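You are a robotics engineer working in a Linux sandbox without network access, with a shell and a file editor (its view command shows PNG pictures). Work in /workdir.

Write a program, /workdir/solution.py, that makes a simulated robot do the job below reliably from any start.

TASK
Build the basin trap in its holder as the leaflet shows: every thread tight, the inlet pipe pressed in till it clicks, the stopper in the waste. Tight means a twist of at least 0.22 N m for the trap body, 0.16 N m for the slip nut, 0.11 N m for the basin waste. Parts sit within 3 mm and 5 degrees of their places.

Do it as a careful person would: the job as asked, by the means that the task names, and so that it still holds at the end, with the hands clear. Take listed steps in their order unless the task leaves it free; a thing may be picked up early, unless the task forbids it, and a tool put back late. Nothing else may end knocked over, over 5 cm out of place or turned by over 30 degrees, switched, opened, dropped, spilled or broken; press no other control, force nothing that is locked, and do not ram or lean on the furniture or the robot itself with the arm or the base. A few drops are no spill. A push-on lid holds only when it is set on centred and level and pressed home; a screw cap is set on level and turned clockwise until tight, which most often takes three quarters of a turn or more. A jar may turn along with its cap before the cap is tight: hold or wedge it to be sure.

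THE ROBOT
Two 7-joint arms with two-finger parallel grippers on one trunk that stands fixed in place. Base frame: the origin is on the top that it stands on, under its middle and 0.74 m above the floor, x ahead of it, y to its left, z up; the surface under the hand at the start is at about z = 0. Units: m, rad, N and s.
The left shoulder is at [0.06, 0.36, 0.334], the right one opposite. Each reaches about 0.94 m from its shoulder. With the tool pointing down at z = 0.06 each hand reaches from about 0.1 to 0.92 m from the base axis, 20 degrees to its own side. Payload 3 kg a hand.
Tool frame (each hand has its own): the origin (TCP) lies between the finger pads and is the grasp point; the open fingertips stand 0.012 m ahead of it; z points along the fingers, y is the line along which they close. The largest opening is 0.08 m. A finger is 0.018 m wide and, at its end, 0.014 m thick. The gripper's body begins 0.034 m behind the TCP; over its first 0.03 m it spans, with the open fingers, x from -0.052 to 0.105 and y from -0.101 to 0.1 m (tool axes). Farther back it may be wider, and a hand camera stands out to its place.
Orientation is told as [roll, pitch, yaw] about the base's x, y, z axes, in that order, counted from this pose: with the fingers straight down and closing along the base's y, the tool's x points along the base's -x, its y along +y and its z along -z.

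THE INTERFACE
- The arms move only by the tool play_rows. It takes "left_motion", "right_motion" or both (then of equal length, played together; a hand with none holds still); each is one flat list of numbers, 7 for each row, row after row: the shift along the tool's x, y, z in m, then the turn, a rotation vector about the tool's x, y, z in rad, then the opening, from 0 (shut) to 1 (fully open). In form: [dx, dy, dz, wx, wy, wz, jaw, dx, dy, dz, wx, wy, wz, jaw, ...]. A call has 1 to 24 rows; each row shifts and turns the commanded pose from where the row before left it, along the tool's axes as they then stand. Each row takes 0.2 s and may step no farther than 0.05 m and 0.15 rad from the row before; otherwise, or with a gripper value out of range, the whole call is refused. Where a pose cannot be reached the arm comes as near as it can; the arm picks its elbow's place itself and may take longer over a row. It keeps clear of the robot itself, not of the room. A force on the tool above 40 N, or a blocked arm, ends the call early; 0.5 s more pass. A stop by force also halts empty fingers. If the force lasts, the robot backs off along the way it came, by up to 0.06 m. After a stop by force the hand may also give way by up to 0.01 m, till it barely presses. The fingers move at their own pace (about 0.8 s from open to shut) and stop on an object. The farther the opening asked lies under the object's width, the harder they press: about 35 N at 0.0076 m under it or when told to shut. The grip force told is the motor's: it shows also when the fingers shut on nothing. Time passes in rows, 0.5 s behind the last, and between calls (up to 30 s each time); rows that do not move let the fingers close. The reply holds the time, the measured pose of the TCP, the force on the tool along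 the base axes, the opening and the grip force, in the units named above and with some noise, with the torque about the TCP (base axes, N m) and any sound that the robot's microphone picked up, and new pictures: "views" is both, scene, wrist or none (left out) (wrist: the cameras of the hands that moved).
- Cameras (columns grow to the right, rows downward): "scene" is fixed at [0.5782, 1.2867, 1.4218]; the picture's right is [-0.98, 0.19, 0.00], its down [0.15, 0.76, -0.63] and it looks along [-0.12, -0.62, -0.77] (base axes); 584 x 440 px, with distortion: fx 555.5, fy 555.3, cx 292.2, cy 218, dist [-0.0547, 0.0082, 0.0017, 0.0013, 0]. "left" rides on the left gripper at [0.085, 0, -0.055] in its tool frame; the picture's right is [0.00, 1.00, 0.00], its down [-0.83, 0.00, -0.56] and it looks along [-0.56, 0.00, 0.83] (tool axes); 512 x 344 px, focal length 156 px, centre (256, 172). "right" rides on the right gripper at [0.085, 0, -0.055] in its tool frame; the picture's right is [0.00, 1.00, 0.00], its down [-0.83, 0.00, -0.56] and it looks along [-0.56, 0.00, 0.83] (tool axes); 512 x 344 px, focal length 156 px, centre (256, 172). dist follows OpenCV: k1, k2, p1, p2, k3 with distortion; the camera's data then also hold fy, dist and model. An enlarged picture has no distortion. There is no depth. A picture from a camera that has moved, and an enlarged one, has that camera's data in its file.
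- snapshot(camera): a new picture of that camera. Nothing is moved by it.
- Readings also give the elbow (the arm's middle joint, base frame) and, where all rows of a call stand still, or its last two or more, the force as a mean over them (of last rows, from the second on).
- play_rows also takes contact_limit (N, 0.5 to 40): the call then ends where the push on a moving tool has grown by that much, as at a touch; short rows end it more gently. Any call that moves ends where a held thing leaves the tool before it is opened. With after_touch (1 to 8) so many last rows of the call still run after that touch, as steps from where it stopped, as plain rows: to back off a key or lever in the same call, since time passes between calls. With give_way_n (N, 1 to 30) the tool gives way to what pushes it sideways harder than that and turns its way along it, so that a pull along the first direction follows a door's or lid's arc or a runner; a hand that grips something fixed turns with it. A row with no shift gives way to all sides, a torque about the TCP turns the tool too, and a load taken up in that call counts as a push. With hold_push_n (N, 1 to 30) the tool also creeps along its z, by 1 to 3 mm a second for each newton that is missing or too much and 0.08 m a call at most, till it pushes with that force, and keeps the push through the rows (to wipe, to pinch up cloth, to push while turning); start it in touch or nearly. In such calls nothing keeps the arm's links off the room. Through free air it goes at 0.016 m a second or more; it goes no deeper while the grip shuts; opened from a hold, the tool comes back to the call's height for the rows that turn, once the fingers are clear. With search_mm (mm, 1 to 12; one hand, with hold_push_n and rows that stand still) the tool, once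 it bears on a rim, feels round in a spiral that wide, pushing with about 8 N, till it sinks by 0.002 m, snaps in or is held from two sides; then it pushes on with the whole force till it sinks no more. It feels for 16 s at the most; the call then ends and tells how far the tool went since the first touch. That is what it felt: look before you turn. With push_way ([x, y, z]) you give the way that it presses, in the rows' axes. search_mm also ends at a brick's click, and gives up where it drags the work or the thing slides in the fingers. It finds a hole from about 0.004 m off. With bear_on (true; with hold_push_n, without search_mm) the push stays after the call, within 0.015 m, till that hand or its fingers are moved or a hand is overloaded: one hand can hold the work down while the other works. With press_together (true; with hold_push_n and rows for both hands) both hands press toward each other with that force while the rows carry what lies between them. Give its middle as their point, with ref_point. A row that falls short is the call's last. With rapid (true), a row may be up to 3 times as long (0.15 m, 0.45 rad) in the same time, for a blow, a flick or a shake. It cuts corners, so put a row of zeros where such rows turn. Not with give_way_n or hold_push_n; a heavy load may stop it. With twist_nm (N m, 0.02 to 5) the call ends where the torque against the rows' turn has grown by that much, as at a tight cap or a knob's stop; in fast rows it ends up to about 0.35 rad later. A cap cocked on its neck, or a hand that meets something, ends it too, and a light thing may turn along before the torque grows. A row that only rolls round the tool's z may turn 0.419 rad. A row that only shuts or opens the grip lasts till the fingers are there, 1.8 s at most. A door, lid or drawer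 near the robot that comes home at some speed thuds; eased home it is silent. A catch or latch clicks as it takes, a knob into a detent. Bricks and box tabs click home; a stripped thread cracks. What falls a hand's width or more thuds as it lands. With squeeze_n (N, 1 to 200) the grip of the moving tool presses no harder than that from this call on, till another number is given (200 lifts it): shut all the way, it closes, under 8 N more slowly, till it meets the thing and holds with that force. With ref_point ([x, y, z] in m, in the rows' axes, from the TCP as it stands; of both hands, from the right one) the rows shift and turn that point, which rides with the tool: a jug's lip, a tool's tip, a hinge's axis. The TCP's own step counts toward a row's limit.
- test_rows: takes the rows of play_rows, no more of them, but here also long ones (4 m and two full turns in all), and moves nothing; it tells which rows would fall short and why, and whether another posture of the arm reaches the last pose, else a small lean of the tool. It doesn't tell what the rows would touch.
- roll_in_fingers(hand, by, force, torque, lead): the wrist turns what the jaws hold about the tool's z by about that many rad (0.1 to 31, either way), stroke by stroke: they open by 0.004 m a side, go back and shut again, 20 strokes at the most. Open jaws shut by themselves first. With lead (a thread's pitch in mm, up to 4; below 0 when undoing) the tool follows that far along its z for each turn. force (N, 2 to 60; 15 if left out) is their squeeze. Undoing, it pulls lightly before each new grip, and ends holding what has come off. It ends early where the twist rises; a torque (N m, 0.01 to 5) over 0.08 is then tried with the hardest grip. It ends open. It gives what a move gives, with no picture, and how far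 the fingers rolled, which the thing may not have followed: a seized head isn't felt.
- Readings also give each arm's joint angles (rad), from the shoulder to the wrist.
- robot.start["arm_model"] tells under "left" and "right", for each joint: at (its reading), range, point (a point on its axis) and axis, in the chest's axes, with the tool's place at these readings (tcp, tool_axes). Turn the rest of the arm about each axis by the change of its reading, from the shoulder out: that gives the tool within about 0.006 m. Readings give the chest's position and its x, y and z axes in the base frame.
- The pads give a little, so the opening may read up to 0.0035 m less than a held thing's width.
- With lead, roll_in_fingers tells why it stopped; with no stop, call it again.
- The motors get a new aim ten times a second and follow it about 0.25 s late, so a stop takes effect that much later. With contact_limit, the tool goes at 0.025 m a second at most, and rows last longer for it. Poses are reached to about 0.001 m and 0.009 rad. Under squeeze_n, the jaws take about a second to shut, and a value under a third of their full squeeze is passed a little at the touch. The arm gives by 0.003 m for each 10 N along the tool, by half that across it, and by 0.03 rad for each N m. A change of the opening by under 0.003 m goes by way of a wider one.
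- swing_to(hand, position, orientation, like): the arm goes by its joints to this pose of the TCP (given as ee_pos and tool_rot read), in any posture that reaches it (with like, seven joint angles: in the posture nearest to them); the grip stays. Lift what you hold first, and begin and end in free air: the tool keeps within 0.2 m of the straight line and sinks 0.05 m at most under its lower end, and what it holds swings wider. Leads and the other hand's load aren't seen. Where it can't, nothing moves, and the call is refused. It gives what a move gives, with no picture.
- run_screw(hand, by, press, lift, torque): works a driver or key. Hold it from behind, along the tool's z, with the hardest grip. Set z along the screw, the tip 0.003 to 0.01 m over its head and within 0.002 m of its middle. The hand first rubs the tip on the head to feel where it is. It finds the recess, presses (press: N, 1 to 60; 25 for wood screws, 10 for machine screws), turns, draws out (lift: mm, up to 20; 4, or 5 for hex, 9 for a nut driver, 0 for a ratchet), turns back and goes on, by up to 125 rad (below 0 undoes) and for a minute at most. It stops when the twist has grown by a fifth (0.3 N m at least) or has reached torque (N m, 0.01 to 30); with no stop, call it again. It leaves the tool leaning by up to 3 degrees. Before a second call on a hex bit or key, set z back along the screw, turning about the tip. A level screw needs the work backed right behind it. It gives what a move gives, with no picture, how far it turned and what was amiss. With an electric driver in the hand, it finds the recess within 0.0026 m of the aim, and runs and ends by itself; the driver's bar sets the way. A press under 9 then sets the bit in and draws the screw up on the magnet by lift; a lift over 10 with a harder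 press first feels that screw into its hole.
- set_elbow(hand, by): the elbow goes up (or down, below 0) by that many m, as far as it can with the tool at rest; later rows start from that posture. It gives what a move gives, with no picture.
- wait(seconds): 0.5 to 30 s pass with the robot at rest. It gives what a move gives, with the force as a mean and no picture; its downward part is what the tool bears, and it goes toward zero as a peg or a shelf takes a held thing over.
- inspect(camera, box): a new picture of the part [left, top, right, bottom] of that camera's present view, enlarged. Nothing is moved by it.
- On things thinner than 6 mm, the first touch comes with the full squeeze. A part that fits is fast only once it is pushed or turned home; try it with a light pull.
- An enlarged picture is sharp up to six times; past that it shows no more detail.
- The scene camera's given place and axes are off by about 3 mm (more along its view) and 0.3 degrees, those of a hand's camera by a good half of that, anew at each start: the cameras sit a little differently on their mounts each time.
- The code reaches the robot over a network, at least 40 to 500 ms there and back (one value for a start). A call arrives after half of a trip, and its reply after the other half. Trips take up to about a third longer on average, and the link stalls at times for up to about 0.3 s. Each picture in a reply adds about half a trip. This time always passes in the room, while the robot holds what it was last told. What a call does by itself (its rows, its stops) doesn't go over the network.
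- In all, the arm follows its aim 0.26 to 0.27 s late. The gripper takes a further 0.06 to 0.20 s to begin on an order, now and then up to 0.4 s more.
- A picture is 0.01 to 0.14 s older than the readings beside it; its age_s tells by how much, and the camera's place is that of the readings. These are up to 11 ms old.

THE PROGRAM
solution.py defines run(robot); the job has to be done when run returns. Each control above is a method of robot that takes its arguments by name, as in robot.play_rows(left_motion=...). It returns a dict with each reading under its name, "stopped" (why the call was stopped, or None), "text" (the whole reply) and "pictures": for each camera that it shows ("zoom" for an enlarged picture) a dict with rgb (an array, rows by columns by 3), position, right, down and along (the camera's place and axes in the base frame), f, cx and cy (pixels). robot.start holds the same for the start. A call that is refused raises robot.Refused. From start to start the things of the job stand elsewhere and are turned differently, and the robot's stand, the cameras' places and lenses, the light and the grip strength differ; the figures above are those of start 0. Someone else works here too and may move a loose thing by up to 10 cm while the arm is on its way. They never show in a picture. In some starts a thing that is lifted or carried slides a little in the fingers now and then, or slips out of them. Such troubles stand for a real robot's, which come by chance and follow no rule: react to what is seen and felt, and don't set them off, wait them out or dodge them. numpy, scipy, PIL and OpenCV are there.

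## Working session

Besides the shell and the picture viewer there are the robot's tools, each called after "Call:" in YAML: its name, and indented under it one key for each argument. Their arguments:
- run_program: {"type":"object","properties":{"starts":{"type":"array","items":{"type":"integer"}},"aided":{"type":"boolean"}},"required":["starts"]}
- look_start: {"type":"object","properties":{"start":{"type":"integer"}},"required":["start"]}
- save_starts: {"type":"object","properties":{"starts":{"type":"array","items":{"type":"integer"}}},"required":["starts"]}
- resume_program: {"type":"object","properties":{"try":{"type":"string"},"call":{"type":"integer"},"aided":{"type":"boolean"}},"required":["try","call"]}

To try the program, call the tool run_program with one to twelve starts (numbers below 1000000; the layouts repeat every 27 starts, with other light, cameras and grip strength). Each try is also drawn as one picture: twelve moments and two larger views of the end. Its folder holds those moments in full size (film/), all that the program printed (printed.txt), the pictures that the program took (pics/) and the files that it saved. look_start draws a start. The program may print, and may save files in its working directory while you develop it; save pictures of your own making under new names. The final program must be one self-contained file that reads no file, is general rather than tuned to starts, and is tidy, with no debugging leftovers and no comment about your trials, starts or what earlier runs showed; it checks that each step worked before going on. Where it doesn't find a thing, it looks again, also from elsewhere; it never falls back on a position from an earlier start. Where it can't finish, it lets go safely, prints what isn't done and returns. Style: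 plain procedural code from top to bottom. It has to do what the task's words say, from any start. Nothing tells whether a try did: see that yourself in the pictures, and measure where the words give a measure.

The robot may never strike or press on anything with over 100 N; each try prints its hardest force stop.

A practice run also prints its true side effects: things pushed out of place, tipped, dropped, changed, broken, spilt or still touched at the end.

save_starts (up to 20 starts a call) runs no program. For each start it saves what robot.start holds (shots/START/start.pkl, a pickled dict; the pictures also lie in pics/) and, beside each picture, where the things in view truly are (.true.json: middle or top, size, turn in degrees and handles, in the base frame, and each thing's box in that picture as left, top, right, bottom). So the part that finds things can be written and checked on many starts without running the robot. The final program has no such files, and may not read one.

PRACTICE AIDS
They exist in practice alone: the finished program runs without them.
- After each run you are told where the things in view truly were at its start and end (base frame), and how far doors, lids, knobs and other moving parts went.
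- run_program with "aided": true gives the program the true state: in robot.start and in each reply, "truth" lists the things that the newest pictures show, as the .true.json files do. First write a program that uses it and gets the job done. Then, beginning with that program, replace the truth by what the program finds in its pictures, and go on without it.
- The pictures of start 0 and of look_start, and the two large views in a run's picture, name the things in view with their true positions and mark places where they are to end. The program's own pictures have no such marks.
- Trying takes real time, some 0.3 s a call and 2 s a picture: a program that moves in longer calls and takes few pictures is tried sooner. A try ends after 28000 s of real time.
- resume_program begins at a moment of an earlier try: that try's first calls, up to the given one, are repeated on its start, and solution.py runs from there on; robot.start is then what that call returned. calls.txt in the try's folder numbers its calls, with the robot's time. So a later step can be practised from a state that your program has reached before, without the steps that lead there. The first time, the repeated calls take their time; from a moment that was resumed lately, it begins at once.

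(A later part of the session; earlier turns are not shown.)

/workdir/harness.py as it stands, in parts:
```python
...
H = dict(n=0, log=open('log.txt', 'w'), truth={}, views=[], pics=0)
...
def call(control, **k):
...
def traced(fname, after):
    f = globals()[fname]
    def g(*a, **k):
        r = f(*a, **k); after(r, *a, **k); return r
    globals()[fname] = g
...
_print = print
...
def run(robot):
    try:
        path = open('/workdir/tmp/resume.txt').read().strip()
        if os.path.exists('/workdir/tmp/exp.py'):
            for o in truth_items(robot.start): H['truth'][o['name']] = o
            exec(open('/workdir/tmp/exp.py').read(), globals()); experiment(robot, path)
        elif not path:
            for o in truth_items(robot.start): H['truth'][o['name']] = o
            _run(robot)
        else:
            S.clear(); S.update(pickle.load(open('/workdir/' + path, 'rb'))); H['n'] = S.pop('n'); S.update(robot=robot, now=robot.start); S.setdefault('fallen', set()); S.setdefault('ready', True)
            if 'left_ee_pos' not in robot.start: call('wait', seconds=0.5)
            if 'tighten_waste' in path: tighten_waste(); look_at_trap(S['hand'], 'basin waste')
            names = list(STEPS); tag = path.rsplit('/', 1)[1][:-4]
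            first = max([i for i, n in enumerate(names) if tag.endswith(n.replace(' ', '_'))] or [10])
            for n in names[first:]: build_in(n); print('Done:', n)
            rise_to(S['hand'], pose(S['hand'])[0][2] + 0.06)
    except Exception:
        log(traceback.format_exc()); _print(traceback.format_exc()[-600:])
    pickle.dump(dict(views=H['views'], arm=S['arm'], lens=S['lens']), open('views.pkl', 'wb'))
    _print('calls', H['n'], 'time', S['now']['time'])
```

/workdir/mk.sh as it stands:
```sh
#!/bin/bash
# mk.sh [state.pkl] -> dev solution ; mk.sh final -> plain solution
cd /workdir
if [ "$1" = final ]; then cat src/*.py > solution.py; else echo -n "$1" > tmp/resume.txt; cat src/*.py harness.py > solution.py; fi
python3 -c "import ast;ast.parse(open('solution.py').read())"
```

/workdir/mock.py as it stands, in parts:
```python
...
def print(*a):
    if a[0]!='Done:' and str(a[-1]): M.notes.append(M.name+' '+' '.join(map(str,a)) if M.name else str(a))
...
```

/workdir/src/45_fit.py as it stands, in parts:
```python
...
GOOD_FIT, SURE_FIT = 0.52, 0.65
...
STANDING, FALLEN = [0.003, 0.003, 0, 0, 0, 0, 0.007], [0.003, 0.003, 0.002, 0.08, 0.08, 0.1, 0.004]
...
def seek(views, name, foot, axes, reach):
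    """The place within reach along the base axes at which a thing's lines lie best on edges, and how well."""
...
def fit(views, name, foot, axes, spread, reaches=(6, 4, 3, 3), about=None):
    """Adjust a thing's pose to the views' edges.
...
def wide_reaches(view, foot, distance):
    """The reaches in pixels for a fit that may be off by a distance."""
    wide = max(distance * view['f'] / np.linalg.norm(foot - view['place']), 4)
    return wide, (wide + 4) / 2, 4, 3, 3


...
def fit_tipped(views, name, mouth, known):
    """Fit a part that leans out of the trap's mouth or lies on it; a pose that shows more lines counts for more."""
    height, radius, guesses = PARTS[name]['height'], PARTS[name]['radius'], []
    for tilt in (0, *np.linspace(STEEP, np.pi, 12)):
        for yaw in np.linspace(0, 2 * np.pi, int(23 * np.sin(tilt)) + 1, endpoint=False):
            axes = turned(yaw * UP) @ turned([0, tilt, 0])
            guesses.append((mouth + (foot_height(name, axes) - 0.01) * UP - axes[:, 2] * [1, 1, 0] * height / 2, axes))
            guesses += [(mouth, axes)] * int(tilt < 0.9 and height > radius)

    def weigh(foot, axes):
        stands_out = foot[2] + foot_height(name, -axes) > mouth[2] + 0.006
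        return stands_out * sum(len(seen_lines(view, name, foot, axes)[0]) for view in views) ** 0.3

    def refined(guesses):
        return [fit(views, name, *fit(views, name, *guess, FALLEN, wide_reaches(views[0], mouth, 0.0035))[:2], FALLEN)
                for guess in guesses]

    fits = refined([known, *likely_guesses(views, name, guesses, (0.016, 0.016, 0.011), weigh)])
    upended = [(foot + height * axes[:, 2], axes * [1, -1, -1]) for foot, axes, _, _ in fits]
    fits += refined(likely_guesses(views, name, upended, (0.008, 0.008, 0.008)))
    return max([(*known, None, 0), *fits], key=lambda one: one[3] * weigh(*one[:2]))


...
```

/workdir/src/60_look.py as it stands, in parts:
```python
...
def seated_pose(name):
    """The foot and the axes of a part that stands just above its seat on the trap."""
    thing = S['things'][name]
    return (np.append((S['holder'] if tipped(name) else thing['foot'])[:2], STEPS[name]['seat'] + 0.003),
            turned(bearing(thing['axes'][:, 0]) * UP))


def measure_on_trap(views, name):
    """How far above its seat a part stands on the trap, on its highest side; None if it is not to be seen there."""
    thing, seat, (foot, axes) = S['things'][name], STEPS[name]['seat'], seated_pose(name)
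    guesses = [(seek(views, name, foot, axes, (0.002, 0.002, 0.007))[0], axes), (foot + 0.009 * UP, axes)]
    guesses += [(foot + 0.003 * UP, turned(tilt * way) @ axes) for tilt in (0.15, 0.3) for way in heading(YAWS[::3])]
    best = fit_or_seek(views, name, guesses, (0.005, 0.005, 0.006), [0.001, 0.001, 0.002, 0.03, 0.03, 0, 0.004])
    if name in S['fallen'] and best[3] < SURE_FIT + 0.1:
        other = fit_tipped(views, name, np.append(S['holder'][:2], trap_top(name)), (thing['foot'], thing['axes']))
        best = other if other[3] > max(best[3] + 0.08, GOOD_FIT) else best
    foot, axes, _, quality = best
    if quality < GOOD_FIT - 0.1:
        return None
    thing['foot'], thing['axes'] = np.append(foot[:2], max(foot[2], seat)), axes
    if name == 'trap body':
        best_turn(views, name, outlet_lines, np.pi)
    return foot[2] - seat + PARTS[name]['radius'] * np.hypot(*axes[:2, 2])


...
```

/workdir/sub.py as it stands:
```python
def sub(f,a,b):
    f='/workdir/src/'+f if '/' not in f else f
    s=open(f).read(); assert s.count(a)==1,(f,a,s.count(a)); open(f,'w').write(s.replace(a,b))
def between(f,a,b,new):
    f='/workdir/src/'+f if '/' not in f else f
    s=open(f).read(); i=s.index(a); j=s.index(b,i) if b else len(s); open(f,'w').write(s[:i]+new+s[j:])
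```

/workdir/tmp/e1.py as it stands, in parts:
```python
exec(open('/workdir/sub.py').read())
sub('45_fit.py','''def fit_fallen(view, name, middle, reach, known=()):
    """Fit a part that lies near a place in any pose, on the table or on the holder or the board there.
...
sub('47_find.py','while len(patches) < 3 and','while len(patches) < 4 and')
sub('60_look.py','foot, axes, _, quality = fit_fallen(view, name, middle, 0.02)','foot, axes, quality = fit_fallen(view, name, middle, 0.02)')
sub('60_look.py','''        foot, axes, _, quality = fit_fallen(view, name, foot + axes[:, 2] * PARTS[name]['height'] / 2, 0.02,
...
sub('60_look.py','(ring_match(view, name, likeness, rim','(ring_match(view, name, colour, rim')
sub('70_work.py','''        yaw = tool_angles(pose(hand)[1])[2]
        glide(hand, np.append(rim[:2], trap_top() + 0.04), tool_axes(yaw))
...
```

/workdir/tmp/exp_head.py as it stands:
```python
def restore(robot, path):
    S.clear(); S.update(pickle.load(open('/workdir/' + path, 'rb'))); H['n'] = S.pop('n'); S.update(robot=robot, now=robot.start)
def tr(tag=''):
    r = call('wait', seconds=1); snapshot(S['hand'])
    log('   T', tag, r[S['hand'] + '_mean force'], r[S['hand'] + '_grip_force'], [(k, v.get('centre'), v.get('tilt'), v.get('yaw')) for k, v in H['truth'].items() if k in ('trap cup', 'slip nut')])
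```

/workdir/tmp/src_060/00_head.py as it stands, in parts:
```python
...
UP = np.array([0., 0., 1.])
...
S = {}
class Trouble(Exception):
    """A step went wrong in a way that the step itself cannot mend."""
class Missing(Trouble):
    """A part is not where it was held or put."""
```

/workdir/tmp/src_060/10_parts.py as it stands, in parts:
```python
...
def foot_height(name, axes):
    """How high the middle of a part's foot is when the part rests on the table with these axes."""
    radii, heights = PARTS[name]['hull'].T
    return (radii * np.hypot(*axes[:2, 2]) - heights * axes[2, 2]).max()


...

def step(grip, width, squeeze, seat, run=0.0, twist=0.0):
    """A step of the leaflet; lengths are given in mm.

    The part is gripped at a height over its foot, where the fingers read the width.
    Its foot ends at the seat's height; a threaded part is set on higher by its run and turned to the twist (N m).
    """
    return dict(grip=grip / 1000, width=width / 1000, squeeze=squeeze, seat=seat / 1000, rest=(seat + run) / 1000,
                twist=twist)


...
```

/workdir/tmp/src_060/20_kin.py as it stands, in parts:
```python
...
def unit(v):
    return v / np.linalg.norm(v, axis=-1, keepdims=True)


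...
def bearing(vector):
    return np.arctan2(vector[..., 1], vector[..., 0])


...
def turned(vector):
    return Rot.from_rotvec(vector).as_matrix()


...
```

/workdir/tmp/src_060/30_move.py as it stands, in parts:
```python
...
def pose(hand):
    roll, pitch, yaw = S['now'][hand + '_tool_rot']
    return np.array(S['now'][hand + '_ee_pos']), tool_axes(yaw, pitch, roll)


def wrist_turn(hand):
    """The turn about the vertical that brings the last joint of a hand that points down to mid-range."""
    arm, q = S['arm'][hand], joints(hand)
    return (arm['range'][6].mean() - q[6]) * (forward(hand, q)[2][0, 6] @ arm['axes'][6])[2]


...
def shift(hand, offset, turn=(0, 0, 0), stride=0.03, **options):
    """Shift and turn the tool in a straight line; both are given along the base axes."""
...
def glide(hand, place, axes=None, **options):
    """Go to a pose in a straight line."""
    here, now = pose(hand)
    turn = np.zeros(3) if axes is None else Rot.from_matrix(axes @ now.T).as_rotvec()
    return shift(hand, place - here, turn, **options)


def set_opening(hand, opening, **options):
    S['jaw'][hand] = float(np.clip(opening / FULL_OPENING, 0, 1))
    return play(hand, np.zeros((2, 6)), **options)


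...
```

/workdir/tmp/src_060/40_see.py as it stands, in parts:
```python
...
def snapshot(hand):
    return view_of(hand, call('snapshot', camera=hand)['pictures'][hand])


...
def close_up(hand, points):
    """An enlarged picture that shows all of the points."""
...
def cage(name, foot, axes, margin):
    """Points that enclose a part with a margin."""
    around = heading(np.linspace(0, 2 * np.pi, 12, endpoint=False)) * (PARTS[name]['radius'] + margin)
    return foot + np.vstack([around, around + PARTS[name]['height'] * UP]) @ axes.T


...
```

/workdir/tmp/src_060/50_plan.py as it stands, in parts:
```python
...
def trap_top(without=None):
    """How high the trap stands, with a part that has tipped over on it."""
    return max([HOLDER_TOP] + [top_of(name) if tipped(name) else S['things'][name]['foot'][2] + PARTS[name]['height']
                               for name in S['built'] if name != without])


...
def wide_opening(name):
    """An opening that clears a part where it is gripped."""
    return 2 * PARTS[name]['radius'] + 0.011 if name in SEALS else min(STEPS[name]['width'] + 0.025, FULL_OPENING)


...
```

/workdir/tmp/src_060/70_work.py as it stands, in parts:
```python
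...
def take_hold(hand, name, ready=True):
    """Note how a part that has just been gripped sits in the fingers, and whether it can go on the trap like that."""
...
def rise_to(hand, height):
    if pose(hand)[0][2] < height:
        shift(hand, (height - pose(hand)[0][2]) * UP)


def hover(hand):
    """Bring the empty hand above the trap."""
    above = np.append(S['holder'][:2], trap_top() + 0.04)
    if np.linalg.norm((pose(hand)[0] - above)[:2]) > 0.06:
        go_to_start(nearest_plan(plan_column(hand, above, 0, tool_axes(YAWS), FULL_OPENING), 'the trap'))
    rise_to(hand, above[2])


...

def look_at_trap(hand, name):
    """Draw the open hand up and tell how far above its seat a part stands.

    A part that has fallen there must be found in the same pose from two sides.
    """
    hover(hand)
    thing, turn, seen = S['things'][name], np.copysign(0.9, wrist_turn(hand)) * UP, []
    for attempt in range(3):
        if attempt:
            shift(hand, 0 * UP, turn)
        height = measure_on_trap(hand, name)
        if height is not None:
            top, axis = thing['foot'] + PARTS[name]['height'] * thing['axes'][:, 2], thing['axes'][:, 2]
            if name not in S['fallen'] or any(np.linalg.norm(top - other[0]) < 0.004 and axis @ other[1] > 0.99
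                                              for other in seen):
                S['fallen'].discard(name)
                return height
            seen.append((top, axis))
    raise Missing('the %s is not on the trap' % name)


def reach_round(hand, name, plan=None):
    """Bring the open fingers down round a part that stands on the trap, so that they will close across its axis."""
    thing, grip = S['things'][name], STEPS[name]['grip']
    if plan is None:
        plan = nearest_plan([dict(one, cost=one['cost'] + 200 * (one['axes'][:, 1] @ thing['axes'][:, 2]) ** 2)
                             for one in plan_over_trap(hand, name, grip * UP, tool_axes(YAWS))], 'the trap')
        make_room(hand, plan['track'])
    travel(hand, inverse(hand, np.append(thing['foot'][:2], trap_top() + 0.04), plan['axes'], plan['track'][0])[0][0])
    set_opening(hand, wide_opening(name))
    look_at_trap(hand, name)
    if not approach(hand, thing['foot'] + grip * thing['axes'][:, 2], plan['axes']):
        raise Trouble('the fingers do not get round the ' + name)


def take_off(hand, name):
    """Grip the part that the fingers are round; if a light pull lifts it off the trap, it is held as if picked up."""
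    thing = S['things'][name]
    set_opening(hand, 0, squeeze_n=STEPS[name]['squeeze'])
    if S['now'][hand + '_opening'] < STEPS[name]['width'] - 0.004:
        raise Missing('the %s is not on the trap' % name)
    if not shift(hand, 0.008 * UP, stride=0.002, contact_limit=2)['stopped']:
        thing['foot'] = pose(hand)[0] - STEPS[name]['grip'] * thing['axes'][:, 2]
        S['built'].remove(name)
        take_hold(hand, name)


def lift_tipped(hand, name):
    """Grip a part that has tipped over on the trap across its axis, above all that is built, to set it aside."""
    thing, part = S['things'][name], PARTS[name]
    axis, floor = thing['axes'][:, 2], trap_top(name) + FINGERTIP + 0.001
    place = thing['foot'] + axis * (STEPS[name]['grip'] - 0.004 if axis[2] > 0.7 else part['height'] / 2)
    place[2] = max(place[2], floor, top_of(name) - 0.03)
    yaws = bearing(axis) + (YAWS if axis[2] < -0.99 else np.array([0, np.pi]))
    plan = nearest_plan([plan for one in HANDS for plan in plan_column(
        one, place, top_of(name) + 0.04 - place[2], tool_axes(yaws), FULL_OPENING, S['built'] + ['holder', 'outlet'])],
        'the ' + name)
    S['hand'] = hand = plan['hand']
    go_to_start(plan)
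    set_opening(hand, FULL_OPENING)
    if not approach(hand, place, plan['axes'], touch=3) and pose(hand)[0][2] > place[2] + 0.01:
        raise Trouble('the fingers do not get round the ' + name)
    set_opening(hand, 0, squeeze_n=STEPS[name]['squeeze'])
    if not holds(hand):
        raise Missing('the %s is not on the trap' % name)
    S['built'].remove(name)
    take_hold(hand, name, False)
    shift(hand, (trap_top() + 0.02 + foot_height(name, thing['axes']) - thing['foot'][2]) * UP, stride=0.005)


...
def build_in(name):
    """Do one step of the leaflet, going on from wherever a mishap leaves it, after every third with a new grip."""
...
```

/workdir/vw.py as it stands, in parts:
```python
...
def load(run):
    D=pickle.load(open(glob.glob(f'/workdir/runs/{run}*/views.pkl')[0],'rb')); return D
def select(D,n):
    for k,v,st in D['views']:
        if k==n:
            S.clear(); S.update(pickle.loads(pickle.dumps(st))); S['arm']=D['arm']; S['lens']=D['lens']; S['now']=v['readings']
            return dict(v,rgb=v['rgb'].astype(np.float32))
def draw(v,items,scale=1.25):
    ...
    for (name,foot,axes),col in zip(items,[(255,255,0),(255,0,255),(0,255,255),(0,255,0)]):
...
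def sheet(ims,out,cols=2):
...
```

```bash
cd /workdir && cat tmp/o1.txt | tail -3; cat > tmp/jt2.py <<'EOF'
import sys,time,re; sys.argv=['x']
exec(open('/workdir/vw.py').read().split("if __name__")[0])
D=load('060_start9'); name='basin waste'
select(D,657); k=dict(S['things'][name])
views=[select(D,n) for n in (657,655,653)][::-1]
mouth=np.append(S['holder'][:2], trap_top(name))
f=k['foot'],k['axes']
for i in range(4):
    f=fit(views,name,*f[:2],FALLEN,wide_reaches(views[0],mouth,0.0035 if i<2 else 0.001)); print(f[3],f[0]-mouth,f[1][:,2],f[0]+f[1][:,2]*.0185)
sheet([draw(v,[(name,f[0],f[1])],1.0) for v in views],'/workdir/tmp/a.png',3)
print(seek(views,name,f[0],f[1],(0.016,0.016,0.011)),foot_height(name,f[1]))
_l=likely_guesses
def likely_guesses(views,name,g,reach,*a):
    r=_l(views,name,g,reach,*a)
    for foot,axes in r: print('  g',foot-mouth,axes[:,2],seek(views,name,foot,axes,reach)[1])
    return r
r=fit_tipped(views,name,mouth,(S['things'][name]['foot'],S['things'][name]['axes'])); print(r)
EOF
python3 tmp/jt2.py
```

```text
057_start2 [244, 246] trap body off None {'fit_or_seek': np.float32(0.31), 'fit_tipped': np.float32(0.46)} tilt 0 94 err  29s
057_start9 [267, 269] trap body off None {'fit_or_seek': np.float32(0.14), 'fit_tipped': np.float32(0.51)} tilt 19 94 err  24s
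057_start9 [276, 278] trap body off None {'fit_or_seek': np.float32(0.25), 'fit_tipped': np.float32(0.35)} tilt 92 94 err  24s
0.36193106 [ 0.0044  0.0095 -0.0083] [-0.2812 -0.7642  0.5805] [0.3397 0.0453 0.185 ]
0.3996232 [ 0.0044  0.0095 -0.0082] [-0.286  -0.7623  0.5806] [0.3396 0.0453 0.1851]
0.40231976 [ 0.0045  0.0095 -0.0082] [-0.2846 -0.7629  0.5804] [0.3397 0.0453 0.1851]
0.4076087 [ 0.0045  0.0094 -0.0082] [-0.2862 -0.7623  0.5805] [0.3397 0.0453 0.1851]
(array([0.3434, 0.0594, 0.1838]), np.float64(0.7987427502448755)) 0.016407095089780853
  g [ 0.0054  0.0105 -0.0042] [-0.3781 -0.6549  0.6543] 0.6693964685309616
  g [ 0.0047  0.0094 -0.0047] [-0.3781 -0.6549  0.6543] 0.659982431468982
  g [0.0016 0.0094 0.    ] [-0.1263 -0.5535  0.8232] 0.6013938051162642
  g [ 0.0008  0.0087 -0.0017] [-0.1263 -0.5535  0.8232] 0.6066681974709663
  g [-0.0007  0.0106 -0.0026] [-0.1313 -0.7448  0.6543] 0.6265303992727576
  g [-0.0047  0.0094 -0.0094] [-0.1313 -0.7448  0.6543] 0.624517238380448
  g [0.0031 0.0079 0.    ] [-0.354  -0.4439  0.8232] 0.5672215226562979
  g [0.0031 0.0016 0.0176] [ 0.  0. -1.] 0.6292927334987259
  g [-0.0105 -0.0218  0.007 ] [ 0.2362  0.7364 -0.634 ] 0.6770276604450914
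  g [-0.0045 -0.0206  0.0118] [ 0.3133  0.6987 -0.6432] 0.6731003488774862
  g [-0.0051 -0.0206  0.0107] [ 0.3326  0.6893 -0.6436] 0.6786640284721096
  g [-0.0012 -0.0194  0.0236] [ 0.1256  0.5627 -0.817 ] 0.5733493062083722
  g [-0.0089 -0.0195  0.0199] [ 0.1003  0.559  -0.8231] 0.5739712313252122
  g [-0.0087 -0.0161  0.0249] [ 0.3578  0.4658 -0.8093] 0.5388775531843147
  g [-0.0045 -0.02    0.0139] [ 0.146   0.7528 -0.6419] 0.6307307487237053
  g [ 0.003  -0.0042 -0.0254] [-0.0246 -0.0094  0.9997] 0.5459190792043076
(array([0.3415, 0.0604, 0.1758]), array([[-0.3085,  0.8982, -0.3133],
       [-0.5656, -0.438 , -0.6987],
       [-0.7648, -0.0383,  0.6432]]), array([-0.0002,  0.0002, -0.0033,  0.0002, -0.0009, -0.0006]), np.float32(0.45185864))
```

View /workdir/tmp/a.png

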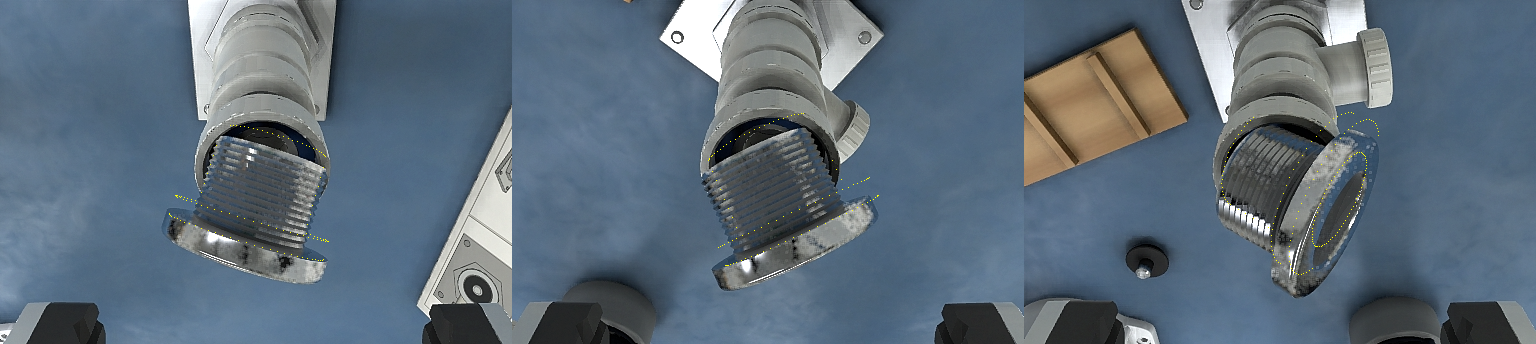

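```bash
cd /workdir && cat tmp/o1.txt | tail -n +14; cat > tmp/jt2.py <<'EOF'
import sys,time,re; sys.argv=['x']
exec(open('/workdir/vw.py').read().split("if __name__")[0])
D=load('060_start9'); name='basin waste'
select(D,657); k=dict(S['things'][name])
views=[select(D,n) for n in (657,655,653)][::-1]
mouth=np.append(S['holder'][:2], trap_top(name))
f=k['foot']+0.0105*UP,k['axes']
for i in range(4):
    f=fit(views,name,*f[:2],FALLEN,wide_reaches(views[0],mouth,0.0035 if i<2 else 0.001)); print(f[3],f[0]-mouth,f[1][:,2],f[0]+f[1][:,2]*.0185)
sheet([draw(v,[(name,f[0],f[1])],1.0) for v in views],'/workdir/tmp/a.png',3)
print(seek(views,name,f[0],f[1],(0.016,0.016,0.003)),foot_height(name,f[1]))
ax=turned(bearing(np.array([-0.3781,-0.6549]))*UP)@turned([0,np.arccos(.6543),0])
print(seek(views,name,f[0],ax,(0.016,0.016,0.003)))
ax=turned(bearing(np.array([-0.1313,-0.7448]))*UP)@turned([0,np.arccos(.6543),0])
print(seek(views,name,f[0],ax,(0.016,0.016,0.003)))
EOF
python3 tmp/jt2.py
```

```text
0.7621879 [0.004  0.0111 0.0027] [-0.3017 -0.7807  0.5473] [0.3389 0.0466 0.1954]
0.7595823 [0.004  0.0111 0.0028] [-0.302  -0.7814  0.5461] [0.3389 0.0466 0.1955]
0.7576691 [0.004  0.0111 0.0028] [-0.302  -0.7814  0.5462] [0.3389 0.0466 0.1955]
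0.7576705 [0.004  0.0111 0.0028] [-0.302  -0.7814  0.5461] [0.3389 0.0466 0.1955]
(array([0.3445, 0.0611, 0.1854]), np.float64(0.8805040637168502)) 0.01687950007002928
(array([0.3445, 0.0554, 0.184 ]), np.float64(0.6111930804612958))
(array([0.3417, 0.0611, 0.1825]), np.float64(0.5767121001211373))
```

```bash
cd /workdir && cat > tmp/ed.py <<'EOF'
exec(open('/workdir/sub.py').read())
sub('45_fit.py','''    fits += refined(likely_guesses(views, name, upended, (0.008, 0.008, 0.008)))''','''    fits += refined(likely_guesses(views, name, [one[:2] for one in fits] + upended, (0.008, 0.008, 0.012)))''')
sub('60_look.py','''    if name in S['fallen'] and best[3] < SURE_FIT + 0.1:
        other = fit_tipped(views, name, np.append(S['holder'][:2], trap_top(name)), (thing['foot'], thing['axes']))
        best = other if other[3] > max(best[3] + 0.08, GOOD_FIT) else best
    foot, axes, _, quality = best
    if quality < GOOD_FIT - 0.1:''','''    if name in S['fallen'] and best[3] < SURE_FIT + 0.1:
        other = fit_tipped(views, name, np.append(S['holder'][:2], trap_top(name)), (thing['foot'], thing['axes']))
        best = other if other[3] > max(best[3], GOOD_FIT) + 0.08 else best
    foot, axes, _, quality = best
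    if quality < GOOD_FIT - (0.03 if name in S['fallen'] else 0.1):''')
between('70_work.py','def look_at_trap','def reach_round','''def look_at_trap(hand, name):
    """Draw the open hand up and tell how far above its seat a part stands; a fallen one is seen from three sides."""
    hover(hand)
    turn, fallen, views = np.copysign(0.9, wrist_turn(hand)) * UP, name in S['fallen'], []
    for attempt in range(3):
        if attempt:
            shift(hand, 0 * UP, turn)
        views.append(close_up(hand, cage(name, *seated_pose(name), 0.03 if name == 'trap body' or fallen else 0.012)))
        if attempt == 2 or not fallen:
            height = measure_on_trap(views if fallen else views[-1:], name)
            if height is not None:
                S['fallen'].discard(name)
                return height
    raise Missing('the %s is not on the trap' % name)


''')
EOF
python3 tmp/ed.py
export OMP_NUM_THREADS=1; (python3 tmp/jt.py 060_start9 060_start0 057_start0 057_start2 057_start9 > tmp/o1.txt 2>&1 &) ; timeout 560 python3 tmp/jt.py 060_start4 060_start12 057_start4 057_start12 > tmp/o2.txt 2>&1; sleep 20; cat tmp/o1.txt tmp/o2.txt | sed 's/np.float32//g'
```

```text
060_start9 [172, 174, 176] trap body off None {'fit_or_seek': (0.25), 'fit_tipped': (0.48)} tilt 0 94 err  45s
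060_start9 [285, 287, 289] dip pipe ON  0.0889 {'fit_or_seek': (0.22), 'fit_tipped': (0.91)} tilt 23 23 err [-0.  0. -0.] 52s
060_start9 [384, 386, 388] slip nut off None {'fit_or_seek': (0.44), 'fit_tipped': (0.41)} tilt 0 90 err  44s
060_start9 [491, 493, 495] inlet pipe off None {'fit_or_seek': (0.21), 'fit_tipped': (0.41)} tilt 0 168 err  68s
060_start9 [653, 655, 657] basin waste ON  0.0369 {'fit_or_seek': (0.29), 'fit_tipped': (0.76)} tilt 57 57 err [-0.  1.  0.] 59s
060_start0 [175, 177] trap body ON  0.0056 {'fit_or_seek': (0.82)} tilt 0 0 err [ 6. 12.  0.] 1s
060_start0 [220, 222, 224] dip pipe off None {'fit_or_seek': (0.35), 'fit_tipped': (0.5)} tilt 0 88 err  56s
060_start0 [393, 395] slip nut ON  0.0171 {'fit_or_seek': (0.75)} tilt 16 16 err [ 0.  0. -0.] 3s
060_start0 [489, 491] inlet pipe ON  0.0165 {'fit_or_seek': (0.81)} tilt 18 20 err [ 1. -1.  1.] 4s
060_start0 [645, 647] basin waste ON  0.0311 {'fit_or_seek': (0.31), 'fit_tipped': (0.77)} tilt 47 47 err [ 0. -0.  0.] 31s
057_start2 [244, 246] trap body off None {'fit_or_seek': (0.31), 'fit_tipped': (0.46)} tilt 0 94 err  23s
057_start9 [267, 269] trap body off None {'fit_or_seek': (0.14), 'fit_tipped': (0.51)} tilt 19 94 err  22s
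057_start9 [276, 278] trap body off None {'fit_or_seek': (0.25), 'fit_tipped': (0.36)} tilt 92 94 err  21s
060_start4 [185, 187, 189] trap body ON  0.0136 {'fit_or_seek': (0.55), 'fit_tipped': (0.62)} tilt 18 19 err [-5. 13. -6.] 47s
060_start4 [253, 255, 257] dip pipe off None {'fit_or_seek': (0.27), 'fit_tipped': (0.56)} tilt 0 88 err  52s
060_start4 [386, 388, 390] slip nut ON  0.053 {'fit_or_seek': (0.31), 'fit_tipped': (0.85)} tilt 146 35 err [ 0. -0. -1.] 43s
060_start4 [471, 473] inlet pipe ON  0.0124 {'fit_or_seek': (0.85)} tilt 9 11 err [0. 1. 1.] 4s
060_start4 [548, 550] basin waste ON  0.0212 {'fit_or_seek': (0.45), 'fit_tipped': (0.75)} tilt 29 29 err [0. 0. 0.] 42s
060_start4 [561, 563, 565] basin waste off None {'fit_or_seek': (0.07), 'fit_tipped': (0.23)} tilt 0 95 err  57s
060_start12 [181, 183, 185] trap body off None {'fit_or_seek': (0.18), 'fit_tipped': (0.3)} tilt 0 95 err  43s
060_start12 [342, 344] dip pipe ON  0.0931 {'fit_or_seek': (0.25), 'fit_tipped': (0.94)} tilt 28 28 err [-0.  0.  1.] 39s
060_start12 [453, 455] slip nut ON  0.018 {'fit_or_seek': (0.8)} tilt 17 18 err [ 1. -1.  0.] 3s
060_start12 [528, 530, 532] inlet pipe off None {'fit_or_seek': (0.15), 'fit_tipped': (0.34)} tilt 0 90 err  52s
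060_start12 [654, 656] basin waste ON  0.0328 {'fit_or_seek': (0.29), 'fit_tipped': (0.71)} tilt 50 50 err [1. 0. 0.] 32s
057_start12 [164, 166] trap body off None {'fit_or_seek': (0.19), 'fit_tipped': (0.39)} tilt 17 124 err  22s
```

```bash
cd /workdir && python3 vw.py 060_start4 548,550,561 3 1.25; grep -E '^55[5-9]|^56[0-1]' runs/060_start4/calls.txt | cut -c1-400; ls runs/060_start4 | head -20; tail -30 runs/060_start4/printed.txt | cut -c1-250
```

```text
555 1046.3 s play_rows
556 1047.2 s play_rows
557 1049.1 s play_rows
558 1051.4 s play_rows
559 1053.2 s play_rows
560 1054.0 s play_rows
561 1054.1 s inspect
calls.txt
film
film.png
log.txt
pics
printed.txt
solution.py
state_104_secure_hair_catcher.pkl
state_106_build_in_cup_seal.pkl
state_124_put_on_cup_seal.pkl
state_139_secure_cup_seal.pkl
state_155_build_in_trap_body.pkl
state_184_after_trap_body.pkl
state_184_secure_trap_body.pkl
state_200_after_trap_body.pkl
state_200_put_on_trap_body.pkl
state_211_secure_trap_body.pkl
state_232_build_in_dip_pipe.pkl
state_252_after_dip_pipe.pkl
state_252_secure_dip_pipe.pkl
[183] Trying again: thrown trap body
[199] Trying again: the trap body is not home
[251] Trying again: thrown dip pipe
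[257] Trying again: the dip pipe is not on the trap
[384] Trying again: thrown slip nut
[398] Trying again: the slip nut has tipped over on the trap
[469] Trying again: thrown inlet pipe
[483] Trying again: the inlet pipe is not home
[546] Trying again: thrown basin waste
[558] Trying again: the basin waste slipped from the fingers
[565] Trying again: the basin waste is not on the trap
[609] Trying again: no arm can reach the basin waste
[637] Trying again: no arm can reach the basin waste
[638] Trying again: no free way for the left arm
[638] Stopped: dev: too many tries. Not done: basin waste, waste stopper.
calls 639 time 1228.3
```

View /workdir/tmp/a.png

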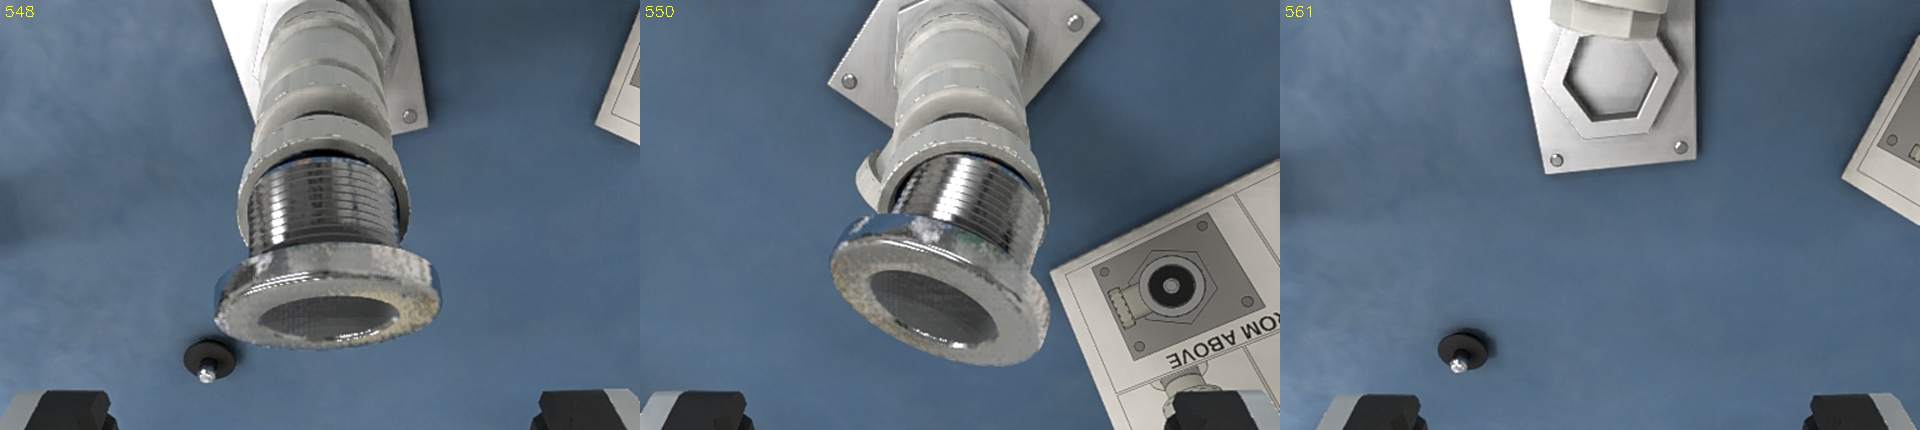

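```bash
cd /workdir && ls runs/060_start4 | grep 'state_54' && sed -i "s/^traced('fit_or_seek'.*/traced('fit_or_seek', lambda r, v, name, guesses, reach, spread, *a, **k: after_fit(r, v, name, *guesses[0], spread))/" harness.py && cat tmp/exp_head.py > tmp/exp.py && cat >> tmp/exp.py <<'EOF'
def tr(tag=''):
    r = call('wait', seconds=2); snapshot('left'); call('snapshot', camera='scene')
    _print('T', tag, r['left_mean force'], r['left_torque'], r['left_opening'], [(k, v.get('centre'), v.get('tilt'), v.get('yaw')) for k, v in H['truth'].items() if k in ('trap cup', 'inlet pipe', 'basin waste')], S['sounds']); S['sounds'] = ''
def experiment(robot, path):
    restore(robot, path); hand = 'left'; S['jaw'][hand] = 0; S['sounds'] = ''
    tr('gripped')
    shift(hand, 0.004 * UP, stride=0.001); tr('up 4')
    axis = unit(np.array([-0.02, -0.5, 0.866])); mouth = np.array([0.34, 0.05, 0.1866])
    for i in range(3):
        r = turned(np.cross(axis, UP) / 3); tcp, tool = pose(hand)
        glide(hand, mouth + r @ (tcp - mouth), r @ tool, stride=0.001); tr('right %d' % i)
    shift(hand, 0.004 * UP, stride=0.001); tr('up 4')
EOF
./mk.sh runs/060_start4/state_547_secure_basin_waste.pkl
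```

```text
state_547_after_basin_waste.pkl
state_547_secure_basin_waste.pkl
```

Call:
resume_program:
  try: "060_start4"
  call: 557
  aided: true

```text
start 4: the program ran to its end; ended at 1073 s after 23 calls; force stops 0; side effects: bt waste is still touched; picture: runs/061_start4/film.png
truly, at the start (base frame, m): trap cup middle [0.421, 0.164, 0.026], turned 29.0 degrees; hair catcher middle [0.435, 0.345, 0.026], turned 145.0 degrees; cup seal middle [0.308, 0.361, 0.02], turned -91.0 degrees; dip pipe middle [0.476, -0.215, 0.055], turned 15.0 degrees; neck seal middle [0.307, 0.286, 0.021], turned -91.0 degrees; waste washer middle [0.306, 0.216, 0.02], turned -91.0 degrees; waste stopper middle [0.191, -0.164, 0.014], turned 73.0 degrees; trap body middle [0.449, 0.491, 0.037], turned 88.0 degrees; slip nut middle [0.289, -0.073, 0.012], turned -95.0 degrees; inlet pipe middle [0.327, -0.167, 0.024], turned -111.0 degrees; basin waste middle [0.184, -0.037, 0.019], turned -168.0 degrees; seal board middle [0.307, 0.291, 0.009], turned -91.0 degrees; trap leaflet middle [0.648, 0.13, 0.133], turned -110.0 degrees
truly, at the end (base frame, m): trap cup middle [0.339, 0.05, 0.04], turned -30.0 degrees; cup seal middle [0.339, 0.05, 0.056], turned -161.0 degrees; dip pipe middle [0.339, 0.049, 0.099], turned 41.0 degrees; waste stopper middle [0.191, -0.164, 0.014], turned 73.0 degrees; trap body middle [0.34, 0.037, 0.095], turned -88.0 degrees; slip nut middle [0.339, 0.05, 0.134], turned -164.0 degrees; inlet pipe middle [0.339, 0.049, 0.162], turned -126.0 degrees; basin waste middle [0.339, 0.049, 0.202], turned -67.0 degrees; seal board middle [0.307, 0.291, 0.009], turned -91.0 degrees; trap leaflet middle [0.648, 0.13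, 0.133], turned -110.0 degrees
T gripped [0.02, 0.32, -0.04] [0.01, 0.01, 0.0] 0.0578 [('trap cup', [0.34, 0.05, 0.036], 0, -29.0), ('inlet pipe', [0.34, 0.05, 0.158], 0, -126.0), ('basin waste', [0.34, 0.047, 0.196], 29, -62.0)] 
T up 4 [-0.02, 0.09, -1.33] [-0.02, -0.01, -0.02] 0.0578 [('trap cup', [0.34, 0.05, 0.036], 0, -29.0), ('inlet pipe', [0.34, 0.05, 0.158], 0, -126.0), ('basin waste', [0.34, 0.048, 0.2], 29, -62.0)] 
T right 0 [-0.16, 0.03, -1.53] [0.0, -0.01, 0.0] 0.0578 [('trap cup', [0.34, 0.05, 0.036], 0, -29.0), ('inlet pipe', [0.34, 0.05, 0.158], 0, -126.0), ('basin waste', [0.341, 0.049, 0.2], 19, -64.0)] 
T right 1 [-0.1, 0.01, -1.52] [0.01, 0.0, -0.03] 0.0578 [('trap cup', [0.34, 0.05, 0.036], 0, -29.0), ('inlet pipe', [0.34, 0.05, 0.158], 0, -126.0), ('basin waste', [0.341, 0.053, 0.199], 10, -64.0)] 
T right 2 [-0.14, -0.04, -0.04] [-0.03, 0.0, 0.04] 0.0577 [('trap cup', [0.34, 0.05, 0.036], 0, -29.0), ('inlet pipe', [0.34, 0.049, 0.158], 0, -126.0), ('basin waste', [0.34, 0.049, 0.197], 0, -67.0)] 
T up 4 [-0.11, -0.04, -3.65] [0.01, 0.0, -0.01] 0.0577 [('trap cup', [0.339, 0.05, 0.04], 0, -30.0), ('inlet pipe', [0.339, 0.049, 0.162], 0, -126.0), ('basin waste', [0.339, 0.049, 0.202], 0, -67.0)] 
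calls 570 time 1073.2
```

```bash
cd /workdir && python3 - <<'EOF'
s=open('tmp/exp.py').read()
s=s[:s.index("    tr('gripped')")]+'''    for i in range(3):
        shift(hand, 0.01 * UP, stride=0.005); tr('up 10')
'''
open('tmp/exp.py','w').write(s)
EOF
```

```text
(no output)
```

Call:
resume_program:
  try: "060_start4"
  call: 557
  aided: true

```text
start 4: the program ran to its end; ended at 1061 s after 12 calls; force stops 0; side effects: bt waste is still touched; picture: runs/062_start4/film.png
truly, at the start (base frame, m): trap cup middle [0.421, 0.164, 0.026], turned 29.0 degrees; hair catcher middle [0.435, 0.345, 0.026], turned 145.0 degrees; cup seal middle [0.308, 0.361, 0.02], turned -91.0 degrees; dip pipe middle [0.476, -0.215, 0.055], turned 15.0 degrees; neck seal middle [0.307, 0.286, 0.021], turned -91.0 degrees; waste washer middle [0.306, 0.216, 0.02], turned -91.0 degrees; waste stopper middle [0.191, -0.164, 0.014], turned 73.0 degrees; trap body middle [0.449, 0.491, 0.037], turned 88.0 degrees; slip nut middle [0.289, -0.073, 0.012], turned -95.0 degrees; inlet pipe middle [0.327, -0.167, 0.024], turned -111.0 degrees; basin waste middle [0.184, -0.037, 0.019], turned -168.0 degrees; seal board middle [0.307, 0.291, 0.009], turned -91.0 degrees; trap leaflet middle [0.648, 0.13, 0.133], turned -110.0 degrees
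truly, at the end (base frame, m): trap cup middle [0.34, 0.05, 0.036], turned -29.0 degrees; cup seal middle [0.34, 0.05, 0.052], turned -161.0 degrees; dip pipe middle [0.34, 0.05, 0.095], turned 41.0 degrees; waste washer middle [0.34, 0.05, 0.171], turned -142.0 degrees; waste stopper middle [0.191, -0.164, 0.014], turned 73.0 degrees; trap body middle [0.34, 0.037, 0.091], turned -88.0 degrees; slip nut middle [0.34, 0.05, 0.13], turned -164.0 degrees; inlet pipe middle [0.34, 0.05, 0.158], turned -126.0 degrees; basin waste middle [0.341, 0.048, 0.225], turned -62.0 degrees; seal board middle [0.307, 0.291, 0.009], turned -91.0 degrees; trap leaflet middle [0.648, 0.13, 0.133], turned -110.0 degrees
T up 10 [-0.04, 0.0, -1.54] [0.0, 0.0, 0.01] 0.0578 [('trap cup', [0.34, 0.05, 0.036], 0, -29.0), ('inlet pipe', [0.34, 0.05, 0.158], 0, -126.0), ('basin waste', [0.34, 0.047, 0.206], 29, -62.0)] 
T up 10 [0.06, 0.12, -1.42] [0.01, -0.04, 0.02] 0.0578 [('trap cup', [0.34, 0.05, 0.036], 0, -29.0), ('inlet pipe', [0.34, 0.05, 0.158], 0, -126.0), ('basin waste', [0.34, 0.047, 0.215], 29, -62.0)] 
T up 10 [0.0, 0.02, -1.59] [-0.03, 0.0, 0.01] 0.0578 [('trap cup', [0.34, 0.05, 0.036], 0, -29.0), ('inlet pipe', [0.34, 0.05, 0.158], 0, -126.0), ('basin waste', [0.341, 0.048, 0.225], 29, -62.0)] 
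calls 559 time 1060.3
```

```bash
cd /workdir && cat > tmp/ed.py <<'EOF'
exec(open('/workdir/sub.py').read())
between('10_parts.py','def step(',None,'''def step(weight, grip, width, squeeze, seat, run=0.0, twist=0.0):
    """A step of the leaflet; lengths are given in mm.

    The part is gripped at a height over its foot, where the fingers read the width.
    Its foot ends at the seat's height; a threaded part is set on higher by its run and turned to the twist (N m).
    """
    return dict(weight=weight, grip=grip / 1000, width=width / 1000, squeeze=squeeze, seat=seat / 1000,
                rest=(seat + run) / 1000, twist=twist)


STEPS = {
    'trap cup': step(0.39, 36, 56.5, 30, 10),
    'hair catcher': step(0.12, 52, 39.1, 20, 23.9),
    'cup seal': step(0.02, 10.5, 26.6, 10, 50),
    'trap body': step(0.61, 76, 39, 30, 54, run=4.8, twist=0.31),
    'dip pipe': step(0.28, 106, 31.5, 25, 39.6),
    'neck seal': step(0.02, 10.5, 18.2, 10, 131.6),
    'slip nut': step(0.12, 15, 49.4, 25, 118.1, run=6.3, twist=0.23),
    'inlet pipe': step(0.27, 40, 49.4, 30, 134.6),
    'waste washer': step(0.02, 11, 40, 10, 169.5),
    'basin waste': step(1.55, 36, 57.1, 30, 173, run=5.8, twist=0.2),
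    'waste stopper': step(0.28, 27, 13, 25, 202),
}

''')
between('70_work.py','def take_off','def lift_tipped','''def borne_weight(hand):
    return -call('wait', seconds=4)[hand + '_mean force'][2]


def take_off(hand, name):
    """Lift the part that the fingers are round a little; tells whether it is loose, and then holds it as if picked up.

    If the hand feels the weight of the trap come along, it sets the trap back and lets go.
    """
    thing, step, empty = S['things'][name], STEPS[name], borne_weight(hand)
    set_opening(hand, 0, squeeze_n=step['squeeze'])
    if S['now'][hand + '_opening'] < step['width'] - 0.004:
        raise Missing('the %s is not on the trap' % name)
    low = pose(hand)[0]
    if (shift(hand, 0.006 * UP, stride=0.002, contact_limit=3)['stopped']
            or borne_weight(hand) - empty > step['weight'] + 0.3):
        glide(hand, low, stride=0.002, contact_limit=5)
        set_opening(hand, wide_opening(name))
        hover(hand)
        return False
    thing['foot'] = pose(hand)[0] - step['grip'] * thing['axes'][:, 2]
    S['built'].remove(name)
    take_hold(hand, name)
    return True


''')
sub('70_work.py','''            take_off(hand, name)
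            raise Trouble('the %s is not home' % name)''','''            if take_off(hand, name) or not (step['twist'] or name == 'inlet pipe'):
                raise Trouble('the %s is not home' % name)''')
EOF
python3 tmp/ed.py; head -3 src/20_kin.py; python3 - <<'EOF'
s=open('/workdir/tmp/exp.py').read()
s=s[:s.index("    for i in range(3):")]+'''    shift(hand, 0.004 * UP, stride=0.001)
    axis = unit(np.array([-0.02, -0.5, 0.866])); mouth = np.array([0.34, 0.05, 0.1866])
    for i in range(3):
        r = turned(np.cross(axis, UP) / 3); tcp, tool = pose(hand)
        glide(hand, mouth + r @ (tcp - mouth), r @ tool, stride=0.001)
    set_opening(hand, 0.08); tr('let go'); name = 'basin waste'
    _print(look_at_trap(hand, name)); reach_round(hand, name); _print('loose', take_off(hand, name)); tr('after')
    for n in (name, 'waste stopper'): build_in(n)
    rise_to(S['hand'], pose(S['hand'])[0][2] + 0.06)
traced('borne_weight', lambda r, h: _print('weight', r))
'''
open('/workdir/tmp/exp.py','w').write(s)
EOF
./mk.sh runs/060_start4/state_547_secure_basin_waste.pkl
```

```text
# ---------------------------------------------------------------- geometry of the robot

# Balls that fill the right arm (the left is its mirror image): link, place from the shoulder at zero angles, radius.
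```

Call:
resume_program:
  try: "060_start4"
  call: 557
  aided: true

```text
start 4: the program ran to its end; ended at 1367 s after 139 calls; force stops 0; side effects: none; picture: runs/063_start4/film.png
truly, at the start (base frame, m): trap cup middle [0.421, 0.164, 0.026], turned 29.0 degrees; hair catcher middle [0.435, 0.345, 0.026], turned 145.0 degrees; cup seal middle [0.308, 0.361, 0.02], turned -91.0 degrees; dip pipe middle [0.476, -0.215, 0.055], turned 15.0 degrees; neck seal middle [0.307, 0.286, 0.021], turned -91.0 degrees; waste washer middle [0.306, 0.216, 0.02], turned -91.0 degrees; waste stopper middle [0.191, -0.164, 0.014], turned 73.0 degrees; trap body middle [0.449, 0.491, 0.037], turned 88.0 degrees; slip nut middle [0.289, -0.073, 0.012], turned -95.0 degrees; inlet pipe middle [0.327, -0.167, 0.024], turned -111.0 degrees; basin waste middle [0.184, -0.037, 0.019], turned -168.0 degrees; seal board middle [0.307, 0.291, 0.009], turned -91.0 degrees; trap leaflet middle [0.648, 0.13, 0.133], turned -110.0 degrees
truly, at the end (base frame, m): trap cup middle [0.34, 0.05, 0.036], turned -30.0 degrees; cup seal middle [0.339, 0.049, 0.052], turned -161.0 degrees; dip pipe middle [0.34, 0.049, 0.095], turned -137.0 degrees; waste washer middle [0.34, 0.049, 0.171], turned 38.0 degrees; waste stopper middle [0.34, 0.049, 0.215], turned 133.0 degrees; trap body middle [0.34, 0.037, 0.091], turned -88.0 degrees; slip nut middle [0.34, 0.05, 0.13], turned -164.0 degrees; inlet pipe middle [0.34, 0.049, 0.158], turned 56.0 degrees; basin waste middle [0.34, 0.049, 0.191], turned -64.0 degrees; trap leaflet middle [0.648, 0.13, 0.133], turned -110.0 degrees; seal board middle [0.307, 0.291, 0.009], turned -91.0 degrees
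T let go [0.05, 0.03, 0.0] [0.0, 0.0, -0.02] 0.0795 [('trap cup', [0.34, 0.05, 0.036], 0, -29.0), ('inlet pipe', [0.34, 0.051, 0.158], 0, -126.0), ('basin waste', [0.34, 0.051, 0.197], 0, -65.0)] 
0.005533377712913567
weight -0.02
loose False
T after [0.03, 0.16, 0.0] [0.01, 0.01, 0.01] 0.08 [('trap cup', [0.34, 0.05, 0.036], 0, -29.0), ('inlet pipe', [0.339, 0.051, 0.158], 0, -126.0), ('basin waste', [0.339, 0.051, 0.197], 0, -65.0)] 
calls 686 time 1366.8
```

```bash
cd /workdir; cat tmp/probe.txt; rm tmp/exp.py; grep -n 'measure_on_trap\|close_up' mock.py; cat src/*.py mock.py > tmp/m.py; (OMP_NUM_THREADS=1 timeout 100 python3 tmp/m.py 0 1 2 > tmp/m1.txt 2>&1 &); OMP_NUM_THREADS=1 timeout 100 python3 tmp/m.py 3 4 5 2>&1 | tail -8 | cut -c1-200; tail -8 tmp/m1.txt | cut -c1-200; ./mk.sh; awk 'length>120' src/*.py
```

```text
none
46:def close_up(*a): return None
54:def measure_on_trap(hand,name): t=S['things'][name]; t['foot']=np.append(t['foot'][:2],STEPS[name]['seat']); t['axes']=turned(UP*bearing(S['table'][3])); return 0
3 t=534 cpu=14  l1.8 l0.7 r3.6 r0.9 r0.7 r2.5 r1.9 r0.8 r0.7 r0.7 [l255 2.3] l0.9 []
4 t=581 cpu=13  r0.8 l0.9 r4.0 l1.2 l0.7 r3.0 l2.4 l0.7 r0.9 l0.9 [l225 2.0] l0.9 []
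5 t=547 cpu=13  l1.0 l0.9 l3.6 l1.1 l0.9 r3.4 r0.9 r0.7 r1.0 l1.0 [l195 1.7] r1.2 []
0 t=632 cpu=21  l1.0 l0.9 l3.4 l1.1 r0.9 l3.3 l4.3 r5.8 l3.0 l8.0L6/t0c1 r0.9 [l195 1.7] l2.8 ['no truth slip nut', 'no truth waste stopper']
1 t=550 cpu=13  l1.1 r2.3 r3.1 r1.4 r1.0 r2.6 r0.7 r0.7 r0.7 l1.4 [l240 2.2] r1.0 []
```

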